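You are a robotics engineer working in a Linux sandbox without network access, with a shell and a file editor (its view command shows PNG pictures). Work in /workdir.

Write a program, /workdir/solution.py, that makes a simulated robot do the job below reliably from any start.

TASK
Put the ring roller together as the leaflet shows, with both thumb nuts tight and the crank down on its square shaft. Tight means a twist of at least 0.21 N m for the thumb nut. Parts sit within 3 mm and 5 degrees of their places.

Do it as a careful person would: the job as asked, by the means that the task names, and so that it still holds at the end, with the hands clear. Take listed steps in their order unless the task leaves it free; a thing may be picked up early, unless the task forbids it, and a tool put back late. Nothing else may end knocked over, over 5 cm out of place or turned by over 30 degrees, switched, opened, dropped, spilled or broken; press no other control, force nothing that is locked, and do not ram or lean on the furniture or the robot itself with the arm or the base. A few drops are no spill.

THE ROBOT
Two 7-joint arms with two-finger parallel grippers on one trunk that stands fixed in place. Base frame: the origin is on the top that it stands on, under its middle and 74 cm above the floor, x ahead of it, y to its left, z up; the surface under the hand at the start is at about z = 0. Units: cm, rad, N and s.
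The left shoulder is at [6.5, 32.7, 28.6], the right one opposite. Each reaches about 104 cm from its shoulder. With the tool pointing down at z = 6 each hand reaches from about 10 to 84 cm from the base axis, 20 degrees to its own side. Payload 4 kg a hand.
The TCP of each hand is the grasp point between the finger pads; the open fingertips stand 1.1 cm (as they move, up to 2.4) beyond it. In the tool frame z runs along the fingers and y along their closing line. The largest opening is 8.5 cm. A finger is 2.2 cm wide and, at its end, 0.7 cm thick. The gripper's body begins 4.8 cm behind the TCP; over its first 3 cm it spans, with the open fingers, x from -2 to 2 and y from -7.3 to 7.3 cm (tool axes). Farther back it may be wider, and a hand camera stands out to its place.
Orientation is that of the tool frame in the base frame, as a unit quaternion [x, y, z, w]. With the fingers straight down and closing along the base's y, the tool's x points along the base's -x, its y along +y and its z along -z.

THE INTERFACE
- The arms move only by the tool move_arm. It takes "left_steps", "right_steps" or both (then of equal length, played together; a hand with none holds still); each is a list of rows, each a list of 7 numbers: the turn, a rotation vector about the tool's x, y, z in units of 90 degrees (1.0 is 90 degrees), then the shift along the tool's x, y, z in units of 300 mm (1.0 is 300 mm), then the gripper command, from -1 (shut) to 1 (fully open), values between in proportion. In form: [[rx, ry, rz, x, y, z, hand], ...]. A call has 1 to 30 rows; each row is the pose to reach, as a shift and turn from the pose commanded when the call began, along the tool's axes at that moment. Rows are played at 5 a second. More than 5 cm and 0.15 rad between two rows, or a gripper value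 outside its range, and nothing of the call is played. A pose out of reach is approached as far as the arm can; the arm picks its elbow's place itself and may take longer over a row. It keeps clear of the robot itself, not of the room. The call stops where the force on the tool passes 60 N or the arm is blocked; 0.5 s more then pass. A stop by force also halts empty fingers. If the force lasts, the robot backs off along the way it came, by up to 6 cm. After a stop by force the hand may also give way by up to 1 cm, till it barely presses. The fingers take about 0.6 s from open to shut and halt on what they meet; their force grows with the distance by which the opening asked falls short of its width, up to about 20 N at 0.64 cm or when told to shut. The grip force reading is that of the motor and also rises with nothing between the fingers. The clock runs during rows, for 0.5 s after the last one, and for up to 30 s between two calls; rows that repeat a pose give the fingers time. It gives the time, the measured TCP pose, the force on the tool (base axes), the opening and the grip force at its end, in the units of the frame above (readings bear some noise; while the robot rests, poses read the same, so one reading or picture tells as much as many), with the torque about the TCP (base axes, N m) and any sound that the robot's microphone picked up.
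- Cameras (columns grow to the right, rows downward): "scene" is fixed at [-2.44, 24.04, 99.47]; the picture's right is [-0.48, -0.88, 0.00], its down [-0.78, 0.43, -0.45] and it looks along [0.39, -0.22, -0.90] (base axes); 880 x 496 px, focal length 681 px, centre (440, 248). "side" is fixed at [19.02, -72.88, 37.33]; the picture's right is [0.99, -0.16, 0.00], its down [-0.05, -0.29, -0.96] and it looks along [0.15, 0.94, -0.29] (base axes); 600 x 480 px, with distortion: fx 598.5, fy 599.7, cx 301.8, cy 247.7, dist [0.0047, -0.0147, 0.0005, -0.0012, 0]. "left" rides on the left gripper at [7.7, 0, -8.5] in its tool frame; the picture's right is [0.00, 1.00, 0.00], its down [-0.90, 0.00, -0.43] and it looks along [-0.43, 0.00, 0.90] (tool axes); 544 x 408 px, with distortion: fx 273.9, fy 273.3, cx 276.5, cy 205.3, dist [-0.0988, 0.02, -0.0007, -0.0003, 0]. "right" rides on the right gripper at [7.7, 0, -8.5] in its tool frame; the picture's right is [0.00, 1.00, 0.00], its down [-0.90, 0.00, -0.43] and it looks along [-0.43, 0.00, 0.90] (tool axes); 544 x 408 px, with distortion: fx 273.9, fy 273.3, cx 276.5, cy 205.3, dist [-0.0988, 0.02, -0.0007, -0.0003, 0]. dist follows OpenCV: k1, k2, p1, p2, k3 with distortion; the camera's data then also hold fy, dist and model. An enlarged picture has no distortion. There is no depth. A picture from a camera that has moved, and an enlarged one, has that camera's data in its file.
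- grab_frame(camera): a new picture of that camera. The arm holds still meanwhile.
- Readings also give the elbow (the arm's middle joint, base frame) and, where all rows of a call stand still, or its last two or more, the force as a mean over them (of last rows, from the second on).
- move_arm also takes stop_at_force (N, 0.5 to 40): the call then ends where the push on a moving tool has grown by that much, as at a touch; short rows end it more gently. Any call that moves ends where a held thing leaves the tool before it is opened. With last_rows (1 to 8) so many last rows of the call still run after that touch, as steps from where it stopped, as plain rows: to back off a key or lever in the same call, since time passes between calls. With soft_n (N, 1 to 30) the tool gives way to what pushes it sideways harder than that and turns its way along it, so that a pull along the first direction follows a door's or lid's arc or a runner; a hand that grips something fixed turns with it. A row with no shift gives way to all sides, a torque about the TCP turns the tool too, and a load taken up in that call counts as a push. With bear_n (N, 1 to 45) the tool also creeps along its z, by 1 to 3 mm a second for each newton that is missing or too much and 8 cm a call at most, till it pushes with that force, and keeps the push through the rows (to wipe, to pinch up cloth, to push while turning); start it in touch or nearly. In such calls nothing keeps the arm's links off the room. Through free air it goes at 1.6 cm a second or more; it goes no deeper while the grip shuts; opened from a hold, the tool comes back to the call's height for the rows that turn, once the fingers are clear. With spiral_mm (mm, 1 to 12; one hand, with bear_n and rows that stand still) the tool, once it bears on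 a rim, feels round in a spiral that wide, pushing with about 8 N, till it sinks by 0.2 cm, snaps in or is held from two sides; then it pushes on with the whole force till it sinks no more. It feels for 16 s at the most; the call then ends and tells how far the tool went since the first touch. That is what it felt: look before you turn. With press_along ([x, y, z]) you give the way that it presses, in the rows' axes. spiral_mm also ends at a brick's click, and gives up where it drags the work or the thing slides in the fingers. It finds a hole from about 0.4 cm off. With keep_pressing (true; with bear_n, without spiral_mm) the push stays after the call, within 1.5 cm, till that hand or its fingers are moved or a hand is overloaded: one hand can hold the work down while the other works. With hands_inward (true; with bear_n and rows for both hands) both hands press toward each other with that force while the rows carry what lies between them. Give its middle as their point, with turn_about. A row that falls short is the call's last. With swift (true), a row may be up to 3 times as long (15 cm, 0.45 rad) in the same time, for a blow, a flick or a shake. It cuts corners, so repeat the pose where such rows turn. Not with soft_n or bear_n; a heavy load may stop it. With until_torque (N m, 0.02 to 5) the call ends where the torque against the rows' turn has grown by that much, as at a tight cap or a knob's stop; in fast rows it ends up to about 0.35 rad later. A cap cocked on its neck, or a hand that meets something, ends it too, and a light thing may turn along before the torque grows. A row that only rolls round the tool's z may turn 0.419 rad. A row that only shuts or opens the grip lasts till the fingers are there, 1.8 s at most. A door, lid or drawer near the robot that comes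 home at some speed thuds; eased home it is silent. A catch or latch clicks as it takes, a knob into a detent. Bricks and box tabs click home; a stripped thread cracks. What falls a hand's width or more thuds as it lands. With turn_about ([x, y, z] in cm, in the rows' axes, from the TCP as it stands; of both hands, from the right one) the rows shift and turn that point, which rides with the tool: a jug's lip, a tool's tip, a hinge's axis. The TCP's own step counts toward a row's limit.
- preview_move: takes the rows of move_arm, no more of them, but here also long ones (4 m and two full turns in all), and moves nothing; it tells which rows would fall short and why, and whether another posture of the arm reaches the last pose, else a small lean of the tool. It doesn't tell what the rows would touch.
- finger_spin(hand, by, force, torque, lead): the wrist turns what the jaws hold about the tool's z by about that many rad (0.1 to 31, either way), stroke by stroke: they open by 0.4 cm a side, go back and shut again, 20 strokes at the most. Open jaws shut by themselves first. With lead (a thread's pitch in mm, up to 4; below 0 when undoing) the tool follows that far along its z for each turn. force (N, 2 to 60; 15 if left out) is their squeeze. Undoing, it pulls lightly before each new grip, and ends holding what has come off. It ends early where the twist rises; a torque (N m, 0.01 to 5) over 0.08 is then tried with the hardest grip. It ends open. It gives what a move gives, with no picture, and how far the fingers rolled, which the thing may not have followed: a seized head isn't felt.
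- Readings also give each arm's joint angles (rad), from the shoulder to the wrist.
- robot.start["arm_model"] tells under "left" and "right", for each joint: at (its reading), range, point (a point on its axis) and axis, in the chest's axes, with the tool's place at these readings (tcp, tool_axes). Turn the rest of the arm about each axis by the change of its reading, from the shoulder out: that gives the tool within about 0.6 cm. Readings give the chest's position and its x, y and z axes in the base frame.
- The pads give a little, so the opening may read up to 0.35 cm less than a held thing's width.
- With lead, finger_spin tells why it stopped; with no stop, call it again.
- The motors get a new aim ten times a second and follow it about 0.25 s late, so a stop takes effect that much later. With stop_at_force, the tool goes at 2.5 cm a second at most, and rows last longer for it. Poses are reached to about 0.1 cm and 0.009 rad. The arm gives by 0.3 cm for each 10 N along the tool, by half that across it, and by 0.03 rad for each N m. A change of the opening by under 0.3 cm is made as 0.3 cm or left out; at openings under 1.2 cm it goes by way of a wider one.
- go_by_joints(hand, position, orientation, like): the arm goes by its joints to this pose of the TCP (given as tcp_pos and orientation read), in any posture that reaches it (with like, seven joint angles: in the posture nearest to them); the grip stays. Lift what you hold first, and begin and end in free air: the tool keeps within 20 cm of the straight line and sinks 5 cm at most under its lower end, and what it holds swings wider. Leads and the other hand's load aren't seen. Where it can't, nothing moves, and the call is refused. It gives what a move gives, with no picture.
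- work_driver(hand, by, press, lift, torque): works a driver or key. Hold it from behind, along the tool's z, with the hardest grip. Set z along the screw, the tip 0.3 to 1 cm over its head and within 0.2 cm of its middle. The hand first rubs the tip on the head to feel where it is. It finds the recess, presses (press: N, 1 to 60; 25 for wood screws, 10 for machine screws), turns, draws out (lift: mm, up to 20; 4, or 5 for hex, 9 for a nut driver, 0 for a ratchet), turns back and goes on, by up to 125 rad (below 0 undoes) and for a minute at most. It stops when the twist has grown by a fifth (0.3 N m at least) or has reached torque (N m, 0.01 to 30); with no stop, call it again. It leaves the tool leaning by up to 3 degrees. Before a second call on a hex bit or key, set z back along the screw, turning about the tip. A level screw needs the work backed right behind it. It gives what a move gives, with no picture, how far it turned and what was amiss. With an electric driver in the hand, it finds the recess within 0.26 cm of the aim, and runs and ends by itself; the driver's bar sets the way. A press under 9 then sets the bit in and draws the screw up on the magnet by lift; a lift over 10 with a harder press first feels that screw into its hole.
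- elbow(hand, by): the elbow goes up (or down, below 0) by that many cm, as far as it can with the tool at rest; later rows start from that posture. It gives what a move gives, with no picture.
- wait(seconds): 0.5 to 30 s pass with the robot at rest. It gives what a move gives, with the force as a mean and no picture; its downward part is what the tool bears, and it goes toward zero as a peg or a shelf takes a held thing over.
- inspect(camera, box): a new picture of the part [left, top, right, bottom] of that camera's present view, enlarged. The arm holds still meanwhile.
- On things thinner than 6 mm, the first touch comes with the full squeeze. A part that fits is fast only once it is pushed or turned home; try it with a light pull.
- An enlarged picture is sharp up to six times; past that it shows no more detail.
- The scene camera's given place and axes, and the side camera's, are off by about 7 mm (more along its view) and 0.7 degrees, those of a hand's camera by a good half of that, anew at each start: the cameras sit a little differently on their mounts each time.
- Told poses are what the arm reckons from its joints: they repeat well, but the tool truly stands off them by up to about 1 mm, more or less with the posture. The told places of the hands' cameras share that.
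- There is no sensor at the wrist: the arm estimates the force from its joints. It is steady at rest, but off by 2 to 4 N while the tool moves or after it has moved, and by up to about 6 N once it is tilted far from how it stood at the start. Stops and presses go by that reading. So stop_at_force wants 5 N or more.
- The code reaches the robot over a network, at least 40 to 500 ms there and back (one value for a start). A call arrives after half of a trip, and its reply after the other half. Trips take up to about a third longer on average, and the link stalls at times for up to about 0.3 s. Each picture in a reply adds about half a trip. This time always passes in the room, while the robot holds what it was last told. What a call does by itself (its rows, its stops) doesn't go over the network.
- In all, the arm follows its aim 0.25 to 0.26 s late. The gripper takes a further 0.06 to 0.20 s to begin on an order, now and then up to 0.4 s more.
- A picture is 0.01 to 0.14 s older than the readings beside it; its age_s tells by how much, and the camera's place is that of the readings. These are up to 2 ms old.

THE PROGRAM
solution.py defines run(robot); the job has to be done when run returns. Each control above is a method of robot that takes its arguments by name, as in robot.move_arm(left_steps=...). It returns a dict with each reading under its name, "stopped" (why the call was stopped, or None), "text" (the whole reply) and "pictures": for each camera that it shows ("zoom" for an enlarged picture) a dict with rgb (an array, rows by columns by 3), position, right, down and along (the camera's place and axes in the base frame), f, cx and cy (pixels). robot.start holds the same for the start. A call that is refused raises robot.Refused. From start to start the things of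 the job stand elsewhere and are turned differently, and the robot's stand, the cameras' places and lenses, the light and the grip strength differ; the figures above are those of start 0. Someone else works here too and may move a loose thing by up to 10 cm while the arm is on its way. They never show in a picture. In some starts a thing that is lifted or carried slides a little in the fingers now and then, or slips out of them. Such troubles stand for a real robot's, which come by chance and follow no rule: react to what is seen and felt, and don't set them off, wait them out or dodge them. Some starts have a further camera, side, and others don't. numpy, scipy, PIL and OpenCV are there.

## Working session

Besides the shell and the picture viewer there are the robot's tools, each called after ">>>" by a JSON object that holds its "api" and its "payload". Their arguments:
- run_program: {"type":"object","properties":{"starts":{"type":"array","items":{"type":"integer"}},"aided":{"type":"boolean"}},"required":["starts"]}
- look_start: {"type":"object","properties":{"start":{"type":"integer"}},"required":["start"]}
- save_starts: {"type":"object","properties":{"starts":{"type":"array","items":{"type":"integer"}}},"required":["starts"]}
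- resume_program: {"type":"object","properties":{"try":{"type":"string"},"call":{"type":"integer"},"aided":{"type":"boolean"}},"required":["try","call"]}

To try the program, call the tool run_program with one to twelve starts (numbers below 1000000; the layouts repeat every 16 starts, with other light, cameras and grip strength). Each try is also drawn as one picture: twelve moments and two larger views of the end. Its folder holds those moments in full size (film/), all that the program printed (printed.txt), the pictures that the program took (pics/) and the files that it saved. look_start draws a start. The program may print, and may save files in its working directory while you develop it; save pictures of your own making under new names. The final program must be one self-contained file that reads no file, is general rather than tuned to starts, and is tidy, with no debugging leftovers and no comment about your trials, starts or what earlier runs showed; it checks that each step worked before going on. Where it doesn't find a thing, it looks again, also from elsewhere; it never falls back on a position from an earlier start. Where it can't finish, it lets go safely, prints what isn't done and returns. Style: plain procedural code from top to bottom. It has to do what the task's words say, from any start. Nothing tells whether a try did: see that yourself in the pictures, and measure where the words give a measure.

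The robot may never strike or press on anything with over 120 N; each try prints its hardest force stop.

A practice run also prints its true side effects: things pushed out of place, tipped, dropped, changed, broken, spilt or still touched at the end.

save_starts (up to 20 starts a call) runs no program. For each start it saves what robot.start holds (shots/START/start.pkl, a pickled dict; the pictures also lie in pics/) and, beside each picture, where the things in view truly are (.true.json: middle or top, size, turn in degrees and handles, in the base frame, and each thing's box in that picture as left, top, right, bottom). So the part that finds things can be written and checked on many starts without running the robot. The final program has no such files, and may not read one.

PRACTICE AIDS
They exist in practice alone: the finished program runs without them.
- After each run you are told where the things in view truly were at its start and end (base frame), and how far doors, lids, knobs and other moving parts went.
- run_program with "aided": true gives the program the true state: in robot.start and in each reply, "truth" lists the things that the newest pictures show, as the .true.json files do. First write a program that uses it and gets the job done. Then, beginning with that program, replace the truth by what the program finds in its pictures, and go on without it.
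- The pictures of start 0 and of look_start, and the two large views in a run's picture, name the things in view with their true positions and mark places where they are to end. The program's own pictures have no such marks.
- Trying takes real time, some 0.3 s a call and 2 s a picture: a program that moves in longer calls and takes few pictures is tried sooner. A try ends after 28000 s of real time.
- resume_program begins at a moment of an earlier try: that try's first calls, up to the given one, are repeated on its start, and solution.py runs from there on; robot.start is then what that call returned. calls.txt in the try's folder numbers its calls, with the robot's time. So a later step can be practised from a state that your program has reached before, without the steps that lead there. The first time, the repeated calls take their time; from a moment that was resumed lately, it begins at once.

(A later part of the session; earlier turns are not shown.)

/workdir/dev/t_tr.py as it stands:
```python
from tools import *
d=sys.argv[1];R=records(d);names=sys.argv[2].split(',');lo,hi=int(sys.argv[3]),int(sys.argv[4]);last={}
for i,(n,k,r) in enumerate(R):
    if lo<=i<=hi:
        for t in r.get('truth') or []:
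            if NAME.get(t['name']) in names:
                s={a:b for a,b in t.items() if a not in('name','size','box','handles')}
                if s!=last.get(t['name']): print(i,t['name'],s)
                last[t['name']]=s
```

>>> {"api": "run_program", "payload": {"starts": [64,77,70,78], "aided": true}}

```text
start 64: the program ran to its end; ended at 412 s after 203 calls; force stops 0; side effects: none; picture: runs/014_start64/film.png
truly, at the start (base frame, cm): bronze bush middle [38.4, 34.3, 1.8], turned 13.0 degrees; grooved roller middle [18.1, 6.6, 1.5], turned 41.0 degrees; bronze bush middle [38.5, 22.9, 1.8], turned 132.0 degrees; grooved roller middle [26.6, 23.5, 1.5], turned 37.0 degrees; knurled drive roller middle [17.9, -2.4, 2.5], turned 85.0 degrees; bridge plate middle [14.1, -14.9, 0.5], turned 9.0 degrees; crank middle [41.8, -17.7, 5.1], turned -112.0 degrees; thumb nut middle [35.0, 43.5, 0.8], turned -82.0 degrees; thumb nut middle [18.0, 15.1, 0.8], turned 177.0 degrees; crank rest middle [40.2, -14.0, 1.8], turned -58.0 degrees; leaflet middle [60.5, 13.5, 13.3], turned -82.0 degrees; roller rest middle [27.5, -29.0, 1.1], turned -90.0 degrees; grease tin middle [67.0, -36.0, 4.3], turned -102.0 degrees
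truly, at the end (base frame, cm): bronze bush middle [28.2, 1.5, 3.8], turned -76.0 degrees; grooved roller middle [28.3, 10.5, 3.8], turned 45.0 degrees; bronze bush middle [28.2, 10.5, 3.8], turned 156.0 degrees; grooved roller middle [28.2, 1.5, 3.8], turned -10.0 degrees; knurled drive roller middle [34.6, 5.9, 5.0], turned 180.0 degrees; bridge plate middle [31.5, 5.9, 6.0], turned -90.0 degrees; crank middle [34.6, 0.8, 10.2], turned -90.0 degrees; thumb nut middle [28.2, 10.5, 8.1], turned 142.0 degrees; thumb nut middle [28.2, 1.5, 8.1], turned 96.0 degrees
step 0 bush call 32 clock 77.3
step 1 bush call 47 clock 106.6
step 2 roller call 63 clock 140.5
step 3 roller call 80 clock 174.7
step 4 drive call 95 clock 198.5
step 5 bridge call 134 clock 281.6
step 6 nut call 149 clock 307.0
step 7 nut call 165 clock 333.5
step 8 crank call 185 clock 377.1
The ring roller is put together.
clock 411.6 real 1231

start 77: the program ran to its end; ended at 396 s after 211 calls; force stops 0; side effects: none; picture: runs/014_start77/film.png
truly, at the start (base frame, cm): bronze bush middle [19.6, -21.0, 1.8], turned 16.0 degrees; grooved roller middle [39.6, 41.0, 1.5], turned -113.0 degrees; bronze bush middle [27.3, 15.9, 1.8], turned 84.0 degrees; grooved roller middle [19.0, 20.5, 1.5], turned 23.0 degrees; knurled drive roller middle [24.1, -27.5, 4.5], turned -71.0 degrees; bridge plate middle [15.2, -6.3, 0.5], turned -131.0 degrees; crank middle [41.5, -14.7, 1.3], turned 64.0 degrees; thumb nut middle [33.4, 31.4, 0.8], turned 63.0 degrees; thumb nut middle [35.2, 23.3, 0.8], turned 25.0 degrees; crank rest middle [40.5, -27.5, 1.8], turned -90.0 degrees; leaflet middle [57.6, -8.3, 13.3], turned -94.0 degrees; grease tin middle [67.0, -46.0, 4.3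], turned -102.0 degrees; roller rest middle [27.5, -39.0, 1.1], turned -90.0 degrees
truly, at the end (base frame, cm): bronze bush middle [28.2, -8.5, 3.8], turned 16.0 degrees; grooved roller middle [28.2, -8.5, 3.8], turned 141.0 degrees; bronze bush middle [28.2, 0.5, 3.8], turned 84.0 degrees; grooved roller middle [28.2, 0.4, 3.8], turned -19.0 degrees; knurled drive roller middle [34.6, -4.1, 5.0], turned -179.0 degrees; bridge plate middle [31.6, -4.1, 6.0], turned -91.0 degrees; crank middle [34.6, -9.4, 10.2], turned -89.0 degrees; thumb nut middle [28.2, -8.5, 8.1], turned -37.0 degrees; thumb nut middle [28.2, 0.5, 8.1], turned 1.0 degrees; roller rest middle [27.5, -39.0, 1.1], turned -90.0 degrees
step 0 bush call 28 clock 62.7
step 1 bush call 44 clock 94.5
step 2 roller call 62 clock 126.9
step 3 roller call 79 clock 160.7
step 4 drive call 96 clock 190.9
step 5 bridge call 111 clock 209.8
step 6 nut call 126 clock 231.8
step 7 nut call 144 clock 260.6
step 8 crank call 160 clock 283.6
The ring roller is put together.
clock 395.7 real 1199

start 70: the program ran to its end; ended at 418 s after 228 calls; force stops 0; side effects: none; picture: runs/014_start70/film.png
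truly, at the start (base frame, cm): bronze bush middle [43.6, 0.6, 1.8], turned 133.0 degrees; grooved roller middle [5.5, 21.5, 1.5], turned -38.0 degrees; bronze bush middle [17.8, 15.0, 1.8], turned 77.0 degrees; grooved roller middle [26.2, 27.9, 1.5], turned -32.0 degrees; knurled drive roller middle [18.0, -29.3, 4.5], turned -58.0 degrees; bridge plate middle [14.6, -13.6, 0.5], turned 128.0 degrees; crank middle [41.4, -11.3, 1.3], turned 153.0 degrees; thumb nut middle [32.7, 35.7, 0.8], turned -78.0 degrees; thumb nut middle [23.8, 36.4, 0.8], turned -135.0 degrees; crank rest middle [37.1, -21.1, 1.8], turned -100.0 degrees; leaflet middle [60.9, 2.4, 13.3], turned -88.0 degrees; roller rest middle [27.5, -29.0, 1.1], turned -90.0 degrees; grease tin middle [67.0, -36.0, 4.3], turned -102.0 degrees
truly, at the end (base frame, cm): bronze bush middle [28.2, 1.5, 3.8], turned 135.0 degrees; grooved roller middle [28.3, 10.5, 3.8], turned -97.0 degrees; bronze bush middle [28.3, 10.5, 3.8], turned 59.0 degrees; grooved roller middle [28.2, 1.5, 3.8], turned -94.0 degrees; knurled drive roller middle [34.6, 5.9, 5.0], turned -91.0 degrees; bridge plate middle [31.6, 5.9, 6.0], turned -91.0 degrees; crank middle [34.6, 0.6, 10.2], turned -91.0 degrees; thumb nut middle [28.2, 1.5, 8.1], turned 171.0 degrees; thumb nut middle [28.2, 10.5, 8.1], turned 80.0 degrees
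step 0 bush call 30 clock 60.6
step 1 bush call 46 clock 90.3
step 2 roller call 61 clock 111.3
step 3 roller call 76 clock 133.1
step 4 drive call 91 clock 154.0
step 5 bridge call 108 clock 182.7
step 6 nut call 123 clock 205.3
step 7 nut call 154 clock 260.0
step 8 crank call 170 clock 280.1
The ring roller is put together.
clock 417.9 real 1251

start 78: the program ran to its end; ended at 327 s after 197 calls; force stops 0; side effects: none; picture: runs/014_start78/film.png
truly, at the start (base frame, cm): bronze bush middle [37.8, -52.6, 1.8], turned 75.0 degrees; grooved roller middle [22.9, -45.1, 1.5], turned 81.0 degrees; bronze bush middle [19.2, -9.0, 1.8], turned -14.0 degrees; grooved roller middle [25.4, -59.1, 1.5], turned -52.0 degrees; knurled drive roller middle [6.9, -21.6, 4.5], turned 15.0 degrees; bridge plate middle [36.1, -16.3, 0.5], turned 162.0 degrees; crank middle [49.5, -26.1, 2.9], turned -35.0 degrees; thumb nut middle [12.8, -55.7, 0.8], turned -72.0 degrees; thumb nut middle [34.1, -37.2, 0.8], turned -66.0 degrees; roller rest middle [22.5, 9.0, 1.1], turned 90.0 degrees
truly, at the end (base frame, cm): bronze bush middle [21.7, -30.5, 3.8], turned 12.0 degrees; grooved roller middle [21.7, -21.5, 3.8], turned 114.0 degrees; bronze bush middle [21.8, -21.5, 3.8], turned -31.0 degrees; grooved roller middle [21.7, -30.4, 3.8], turned -109.0 degrees; knurled drive roller middle [15.4, -25.9, 5.0], turned 1.0 degrees; bridge plate middle [18.4, -26.0, 6.0], turned 89.0 degrees; crank middle [15.3, -20.8, 10.4], turned 91.0 degrees; thumb nut middle [21.8, -30.5, 8.1], turned -62.0 degrees; thumb nut middle [21.8, -21.5, 8.1], turned -132.0 degrees
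step 0 bush call 26 clock 47.6
step 1 bush call 42 clock 80.3
step 2 roller call 57 clock 100.5
step 3 roller call 72 clock 124.0
step 4 drive call 89 clock 149.3
step 5 bridge call 104 clock 169.0
step 6 nut call 119 clock 190.9
step 7 nut call 161 clock 261.4
step 8 crank call 177 clock 281.2
The ring roller is put together.
clock 327.1 real 1011
```

```bash
cd /workdir && cat > dev/odd <<'EOF'
#!/bin/bash
# odd RUN..: the unusual lines of the logs
for r in "$@"; do echo "=========== $r"; dev/lg $r '#1 ' '' 400 | grep -E 'False|STOP|stopped|out of reach|go_by|REFUSED|set_aside|spiral|None$|STEP|finger_spin|thud|sound|crack|click' | grep -v '<set_down>' | sed -e 's/=== STEP \([0-9]\) \([a-z]*\).*/S\1 \2/' -e 's/ w [0-9.]* F / F /' | cut -c1-${W:-190}; done
EOF
chmod +x dev/odd; dev/odd 014_start64 014_start77 014_start70 014_start78
```

```text
=========== 014_start64
[  66.5] #21 go_by_joints left 0 {'hand': 'left', 'position': [19.990000000000002, 64.00999999999999, 32.5], 'like': [-1.1466019188911298, 0.08048429217716435, 0.0, 1.7175744124343792, 5.850
[  77.3] S0 bush
[ 106.6] S1 bush
[ 140.5] S2 roller
[ 174.7] S3 roller
[ 198.5] S4 drive
[ 198.5]   <best_plan> None
[ 226.0]   <set_aside> True
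[ 226.0]   <best_plan> None
[ 255.2]   <set_aside> True
[ 281.6] S5 bridge
[ 307.0] S6 nut
[ 326.9] #158 mv left 1 {'saf': 10} p [28.24, 10.48, 10.13] F [-0.8, -2.0, 0.2] Mz -0.08 q [ 0.   0.7 -1.2  2.2  0.9  0.9  0.6] STOP1 touch
[ 333.5] S7 nut
[ 349.5] #168 go_by_joints left 0 {'hand': 'left', 'position': [19.990000000000002, 64.00999999999999, 32.5], 'like': [-1.1466019188911298, 0.08048429217716435, 0.0, 1.7175744124343792, 5.85
[ 377.1] S8 crank
=========== 014_start77
[  62.7] #21 go_by_joints right 0 {'hand': 'right', 'position': [20.0, -64.0, 32.5], 'like': [-1.14660191889113, 0.08043020523495303, 0.0, 1.7173080224286834, -5.544642377032145e-17, 1.34385
[  62.7] S0 bush
[  94.5] S1 bush
[ 126.9] S2 roller
[ 160.7] S3 roller
[ 190.9] S4 drive
[ 209.8] S5 bridge
[ 231.8] S6 nut
[ 260.6] S7 nut
[ 283.6] S8 crank
[ 286.4]   <best_plan> None
[ 310.2]   <set_aside> True
=========== 014_start70
[  42.2] #14 go_by_joints right 0 {'hand': 'right', 'position': [19.990000000000002, -64.0, 32.5], 'like': [-1.1466019188911298, 0.08059269748775721, 0.0, 1.7181069947002112, 1.5258841075046
[  60.6] S0 bush
[  90.3] S1 bush
[ 111.3] S2 roller
[ 133.1] S3 roller
[ 154.0] S4 drive
[ 179.3] #102 mv left 1 {'saf': 10} p [34.66, 5.95, 5.21] F [-1.8, 0.5, -5.5] Mz -0.04 q [ 0.1  0.8 -1.   2.   1.   0.8 -1.1] STOP1 touch
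[ 182.7] S5 bridge
[ 205.3] S6 nut
[ 205.3]   <best_plan> None
[ 232.9]   <set_aside> True
[ 260.0] S7 nut
[ 280.1] S8 crank
[ 283.4]   <best_plan> None
[ 296.3] #175 go_by_joints left 0 {'hand': 'left', 'position': [19.990000000000002, 64.0, 32.5], 'like': [-1.1466019188911298, 0.08059269748775721, 0.0, 1.7181069947002112, 1.525884107504609
[ 333.1]   <set_aside> True
[ 361.9]   <measure_held> False change in tool frame [-0. -0. -0. -0.  0.  0.] [0.16 0.2  0.22 0.23 0.24 0.36 0.26 0.19 0.2  0.36 0.19]
[ 361.9]   <lower_onto_seat> False
[ 365.5]   <measure_held> False change in tool frame [-0. -0. -0. -0.  0.  0.] [0.16 0.18 0.21 0.16 0.23 0.38 0.26 0.17 0.21 0.39 0.29]
=========== 014_start78
[  47.6] S0 bush
[  80.3] S1 bush
[ 100.5] S2 roller
[ 124.0] S3 roller
[ 149.3] S4 drive
[ 169.0] S5 bridge
[ 190.9] S6 nut
[ 190.9]   <best_plan> None
[ 207.9]   <set_aside> True
[ 207.9]   <best_plan> None
[ 233.7]   <set_aside> True
[ 261.4] S7 nut
[ 281.2] S8 crank
```

```bash
cd /workdir && dev/lg 014_start70 'STEP 8' '' 200 | grep -v -e '<plate_shift>' -e '<close_on>' | head -70; cd dev; python t_tr.py 014_start70 crank 170 215; grep -n 'inspect' ../runs/014_start70/log.txt | sed -n '/#18[0-9]\|#19[0-9]/p' | cut -c1-100
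```

```text
[ 280.1] === STEP 8 crank after call 170
[ 280.1]   <survey> ['crank[ 41.38 -11.46   1.35] t93 h153 q0.79 s0.99']
[ 280.1]   <offset> (array([24.87,  1.08, 93.36]), array([  9.79, -22.86]), 'h 154.1')
[ 283.4] #171 mv left 9  p [35.39, 6.91, 21.25] w 8.5 F [-1.2, -0.2, -1.3] Mz 0.0 q [-0.1  1.  -1.7  1.8  1.   1.6  0.6]  
[ 283.4]   <read_square> -0.6774199445576498
[ 283.4]   <best_plan> None
[ 283.4]   <best_plan> crank right c15.9 open1.7 w0.8 g[6.59 1.61 2.8 ] tilt 20/20 goal[ 14.17 -18.29   1.45] t91 h60
[ 283.4]   <best_plan> crank right c15.9 open1.7 w0.8 g[6.59 1.61 2.8 ] tilt 20/20 goal[ 14.17 -18.29   1.45] t91 h60
[ 289.6] #173 mv left 22  p [24.87, 58.71, 30.57] w 8.5 F [0.2, -0.4, -0.5] Mz 0.02 q [-2.   0.7 -1.8  1.8  0.7  1.6 -0.5]  
[ 291.1] #174 mv left 4  p [20.0, 64.09, 32.59] w 8.5 F [0.6, -0.3, -3.0] Mz 0.1 q [-2.2  0.6 -1.7  1.7  0.6  1.6 -0.7]  
[ 296.3] #175 go_by_joints left 0 {'hand': 'left', 'position': [19.990000000000002, 64.0, 32.5], 'like': [-1.1466019188911298, 0.08059269748775721, 0.0, 1.7181069947002112, 1.525884107504609e-18, 1.34
[ 301.5] #176 mv right 22  p [35.91, -23.34, 15.1] w 1.64 F [1.3, -0.7, 0.9] Mz 0.07 q [ 0.1  0.4 -0.7  2.1  0.7  1.   0.5]  
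[ 304.3] #177 mv right 7  p [37.5, -10.23, 9.61] w 1.64 F [-0.2, -1.5, 1.2] Mz 0.16 q [ 0.3  0.7 -0.8  2.1  1.1  1.   0.9]  
[ 304.3]   <best_plan> crank left c12.8 open1.7 w0.8 g[4.5  1.72 2.8 ] tilt 1/1 goal[ 22.29 -21.83   1.45] t91 h150
[ 310.9] #179 mv right 22  p [25.89, -58.38, 26.37] w 1.64 F [-1.4, 0.2, 1.7] Mz -0.02 q [-0.8  0.1 -0.   1.9  0.2  1.1  0.5]  
[ 312.9] #180 mv right 7  p [19.97, -64.06, 32.51] w 1.64 F [-0.5, 0.7, 1.4] Mz -0.01 q [-1.   0.1  0.2  1.7 -0.   1.3  0. ]  
[ 317.6] #181 mv left 20  p [41.44, -12.29, 9.9] w 1.68 F [1.5, 2.5, -0.7] Mz 0.03 q [ 0.6  0.9 -0.7  1.3  0.6  1.1 -0.8]  
[ 317.6]   <best_plan> crank left c12.5 open1.7 w0.8 g[6.   1.72 2.8 ] tilt 1/1 goal[ 22.29 -21.83   1.45] t91 h150
[ 323.7] #183 mv left 2 {'saf': 12} p [40.04, -11.86, 3.11] w 1.68 F [0.2, 0.9, 0.3] Mz 0.14 q [ 0.6  1.  -0.6  1.4  0.6  0.9 -0.9]  
[ 324.7] #184 mv left 1  p [40.05, -11.85, 3.13] w 0.82 F [0.1, 0.9, 0.5] Mz 0.11 q [ 0.6  1.  -0.6  1.4  0.6  0.9 -0.9]  
[ 324.7]   <pick> True
[ 324.7]   <best_plan> crank left c8.7 open8.5 w0.8 g[6.   1.72 2.8 ] tilt 1/1 goal[ 22.29 -21.83   1.45] t91 h150
[ 327.2] #185 mv left 7  p [18.5, -16.5, 6.2] w 0.82 F [0.0, 0.5, -5.6] Mz -0.02 q [ 0.9  0.9 -0.6  1.6  0.6  0.9 -1.3]  
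[ 327.2]   <measure_held> True change in tool frame [ 0.23  0.93 -0.06 -0.08  0.16  0.24] [0.86 0.9  0.9 ]
[ 328.7] #187 mv left 1 {'saf': 8} p [18.69, -16.25, 5.28] w 0.82 F [-0.3, 1.3, -2.6] Mz 0.08 q [ 0.9  0.9 -0.6  1.6  0.6  0.9 -1.3]  
[ 330.1] #188 mv left 1 {'saf': 8} p [18.68, -16.22, 3.41] w 0.82 F [0.2, -0.2, -2.2] Mz 0.03 q [ 0.9  0.9 -0.6  1.6  0.6  0.8 -1.3]  
[ 331.1] #189 mv left 1  p [18.7, -16.25, 3.44] w 1.83 F [-0.7, 0.1, -1.1] Mz 0.02 q [ 0.9  0.9 -0.6  1.6  0.6  0.8 -1.3]  
[ 333.1] #190 mv left 3  p [18.83, -16.27, 10.34] w 1.83 F [-1.9, 1.3, -1.5] Mz -0.08 q [ 0.9  0.8 -0.7  1.6  0.6  1.  -1.2]  
[ 333.1]   <set_down> None
[ 333.1]   <set_aside> True
[ 333.1]   <survey> ['crank[ 20.03 -15.97   1.29] t90 h150 q0.81 s0.95']
[ 333.1]   <offset> (array([30.36,  0.9 , 90.  ]), array([-12.01, -27.88]), 'h 150.5')
[ 337.6] #192 mv left 7  p [33.63, 5.49, 21.19] w 8.5 F [-0.8, -0.4, -1.3] Mz 0.04 q [ 0.3  0.4 -0.6  1.8  0.2  1.  -1.3]  
[ 337.6]   <read_square> -1.1618604113262476
[ 337.6]   <best_plan> crank right c17.9 open3.7 w2.3 g[10.05  1.81  7.05] tilt 30/60 goal[34.67  5.91  6.55] t0 h89
[ 337.6]   <best_plan> crank right c17.9 open3.7 w2.3 g[10.05  1.81  7.05] tilt 30/60 goal[34.67  5.91  6.55] t0 h89
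[ 342.5] #194 mv left 16  p [19.99, 63.84, 32.72] w 8.5 F [-1.7, 0.4, -0.8] Mz -0.03 q [-0.9  0.1  0.3  1.7 -0.   1.3  0. ]  
[ 348.0] #195 mv right 20  p [18.86, -7.49, 9.28] w 3.63 F [-1.8, 0.7, 0.3] Mz 0.11 q [ 0.6  0.8 -0.7  1.8  0.4  1.2 -0.5]  
[ 348.0]   <best_plan> crank right c16.8 open3.7 w2.3 g[10.05  1.81  7.05] tilt 31/60 goal[34.67  5.91  6.55] t0 h89
[ 355.7] #197 mv right 2 {'saf': 12} p [17.09, -10.53, 3.02] w 3.63 F [-0.2, 1.4, 0.0] Mz 0.06 q [ 0.7  0.9 -0.6  2.   0.5  1.  -0.6]  
[ 357.7] #198 mv right 1  p [17.12, -10.56, 3.0] w 2.26 F [-1.0, -0.2, 3.9] Mz 0.03 q [ 0.7  0.9 -0.6  2.   0.5  1.  -0.6]  
[ 357.7]   <pick> True
[ 361.9] #199 mv right 17  p [33.09, 16.02, 18.49] w 2.22 F [-0.8, -0.1, -2.3] Mz 0.09 q [ 1.5  0.8 -0.   1.7  1.2  1.2 -2.4]  
[ 361.9]   <measure_held> False change in tool frame [-0. -0. -0. -0.  0.  0.] [0.16 0.2  0.22 0.23 0.24 0.36 0.26 0.19 0.2  0.36 0.19]
[ 361.9]   <lower_onto_seat> False
[ 361.9]   <best_plan> crank right c14.6 open8.5 w2.3 g[10.05  1.81  7.05] tilt 60/61 goal[ 11.07 -14.85   0.34] t14 h30
[ 365.5] #201 mv right 9  p [20.04, -7.52, 7.74] w 2.22 F [-0.5, -0.9, -1.6] Mz 0.04 q [ 1.5  1.  -0.   1.6  0.4  1.5 -2.7]  
[ 365.5]   <measure_held> False change in tool frame [-0. -0. -0. -0.  0.  0.] [0.16 0.18 0.21 0.16 0.23 0.38 0.26 0.17 0.21 0.39 0.29]
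[ 367.0] #203 mv right 1 {'saf': 8} p [20.08, -7.54, 6.67] w 2.22 F [-0.6, -0.2, -0.3] Mz 0.08 q [ 1.5  1.  -0.   1.6  0.4  1.5 -2.7]  
[ 368.4] #204 mv right 1 {'saf': 8} p [20.09, -7.53, 4.73] w 2.22 F [-0.6, -0.1, -1.6] Mz 0.09 q [ 1.5  1.1 -0.   1.6  0.4  1.5 -2.7]  
[ 369.4] #205 mv right 1  p [20.09, -7.53, 4.77] w 3.2 F [0.4, 0.6, 0.9] Mz -0.12 q [ 1.5  1.1 -0.   1.6  0.4  1.5 -2.7]  
[ 370.6] #206 mv right 3  p [17.79, -1.9, 8.16] w 3.2 F [-1.1, -0.9, 0.0] Mz 0.25 q [ 1.5  1.1 -0.1  1.4  0.4  1.7 -2.6]  
[ 370.6]   <set_down> None
[ 370.6]   <survey> ['crank[ 17.93 -14.21   2.94] t14 h44 q0.74 s1.00']
[ 370.6]   <offset> (array([31.85, -0.16, 14.04]), array([-20.29, -24.56]), 'h 45.2')
[ 377.4] #208 mv right 10  p [33.88, 6.65, 21.33] w 8.5 F [-0.8, -1.5, 0.1] Mz 0.18 q [ 0.8  0.5 -0.3  1.5  0.2  1.1 -1.9]  
[ 377.4]   <read_square> -0.9597091789696586
[ 377.4]   <best_plan> crank left c3.4 open3.8 w1.8 g[3.69 0.   3.97] tilt 1/15 goal[34.67  5.91  6.55] t0 h-91
[ 377.4]   <best_plan> crank left c3.4 open3.8 w1.8 g[3.69 0.   3.97] tilt 1/15 goal[34.67  5.91  6.55] t0 h-91
[ 382.2] #210 mv right 18  p [19.75, -63.96, 32.51] w 8.5 F [-0.7, 1.5, 0.4] Mz -0.02 q [-0.6  0.1  0.6  1.7 -0.   1.3  0.1]  
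[ 387.3] #211 mv left 22  p [19.44, 4.26, 17.03] w 3.74 F [0.4, 2.2, -0.3] Mz -0.02 q [ 0.5  0.3 -0.8  2.1  0.3  0.9 -0.2]  
[ 390.3] #212 mv left 8  p [17.0, -14.92, 10.34] w 3.74 F [1.2, -0.1, -1.2] Mz 0.0 q [ 0.8  0.8 -0.9  1.6  0.8  1.   0.4]  
[ 390.3]   <best_plan> crank left c2.2 open3.8 w1.8 g[3.69 0.   3.97] tilt 1/15 goal[34.67  5.91  6.55] t0 h-91
[ 396.0] #214 mv left 2 {'saf': 12} p [16.98, -15.08, 3.23] w 3.74 F [-0.5, 0.2, 0.8] Mz -0.12 q [ 0.9  1.  -0.8  1.6  0.8  0.9  0.3]  
[ 397.0] #215 mv left 1  p [16.98, -15.08, 3.23] w 1.79 F [-0.1, 0.5, 0.7] Mz -0.1 q [ 0.9  1.  -0.8  1.6  0.8  0.9  0.3]  
[ 397.0]   <pick> True
[ 402.8] #216 mv left 22  p [28.08, -2.73, 13.47] w 1.79 F [-1.3, 0.2, -2.1] Mz 0.07 q [ 0.7  0.4 -0.3  2.   0.   0.6 -1.4]  
[ 405.2] #217 mv left 9  p [34.66, 2.25, 15.39] w 1.79 F [-2.2, 0.4, -2.0] Mz 0.15 q [ 0.6  0.4 -0.1  2.  -0.3  0.6 -2. ]  
[ 405.2]   <measure_held> True change in tool frame [ 0.04  1.89  0.06 -0.27  0.06  0.24] [0.79 0.85 0.85]
[ 407.1] #220 mv left 1 {'saf': 10} p [34.44, 2.5, 13.97] w 1.79 F [-0.9, 1.9, -2.3] Mz -0.06 q [ 0.6  0.4 -0.1  2.1 -0.4  0.5 -1.9]  
170 crank {'centre': [41.4, -11.3, 1.3], 'yaw': 153.0, 'tilt': 90, 'foot_top_z': [-0.3, 2.8]}
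184 crank {'centre': [41.4, -11.3, 1.3], 'yaw': 153.0, 'tilt': 90, 'foot_top_z': [-0.3, 2.9]}
185 crank {'centre': [19.9, -16.0, 4.3], 'yaw': 150.0, 'tilt': 91, 'foot_top_z': [2.8, 5.9]}
186 crank {'centre': [19.9, -16.0, 4.3], 'yaw': 150.0, 'tilt': 91, 'foot_top_z': [2.8, 5.8]}
187 crank {'centre': [20.0, -15.8, 3.4], 'yaw': 150.0, 'tilt': 91, 'foot_top_z': [1.9, 4.9]}
188 crank {'centre': [20.0, -15.7, 1.5], 'yaw': 150.0, 'tilt': 91, 'foot_top_z': [0.0, 3.0]}
189 crank {'centre': [20.0, -15.8, 1.3], 'yaw': 150.0, 'tilt': 90, 'foot_top_z': [-0.3, 2.8]}
198 crank {'centre': [20.1, -15.8, 1.3], 'yaw': 150.0, 'tilt': 90, 'foot_top_z': [-0.3, 2.9]}
199 crank {'centre': [36.5, 10.9, 15.9], 'yaw': 98.0, 'tilt': 24, 'foot_top_z': [11.5, 20.3]}
201 crank {'centre': [17.1, -13.3, 6.5], 'yaw': 39.0, 'tilt': 28, 'foot_top_z': [0.7, 12.3]}
203 crank {'centre': [17.1, -13.4, 5.5], 'yaw': 40.0, 'tilt': 28, 'foot_top_z': [-0.3, 11.2]}
204 crank {'centre': [17.1, -13.4, 3.5], 'yaw': 40.0, 'tilt': 28, 'foot_top_z': [-2.3, 9.3]}
205 crank {'centre': [18.1, -14.4, 3.0], 'yaw': 46.0, 'tilt': 15, 'foot_top_z': [-2.4, 8.4]}
206 crank {'centre': [17.8, -14.1, 2.9], 'yaw': 44.0, 'tilt': 14, 'foot_top_z': [-2.4, 8.2]}
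215 crank {'centre': [17.9, -14.2, 2.9], 'yaw': 44.0, 'tilt': 14, 'foot_top_z': [-2.4, 8.3]}
376:[ 317.6] #182 inspect {'camera': 'left', 'box': [59, 54, 477, 368]}
391:[ 327.2] #186 inspect {'camera': 'left', 'box': [0, 12, 527, 408]}
397:[ 333.1] #191 inspect {'camera': 'left', 'box': [33, 13, 499, 363]}
405:[ 337.6] #193 inspect {'camera': 'left', 'box': [228, 130, 331, 207]}
411:[ 348.0] #196 inspect {'camera': 'right', 'box': [160, 72, 524, 345]}
```

```bash
cd /workdir/dev && python replay.py 014_start70 170 196 200 202 207
```

```text
196 crank_rest[ 37.1  -21.26   1.79] t0 h-100 q0.10 s0.19
200 crank[36.72 10.79 15.54] t34 h92 q0.36 s0.96
202 crank[ 17.06 -13.53   6.31] t35 h33 q0.39 s0.95
207 crank_rest[ 37.1  -21.26   1.79] t0 h-100 q0.23 s0.79
```

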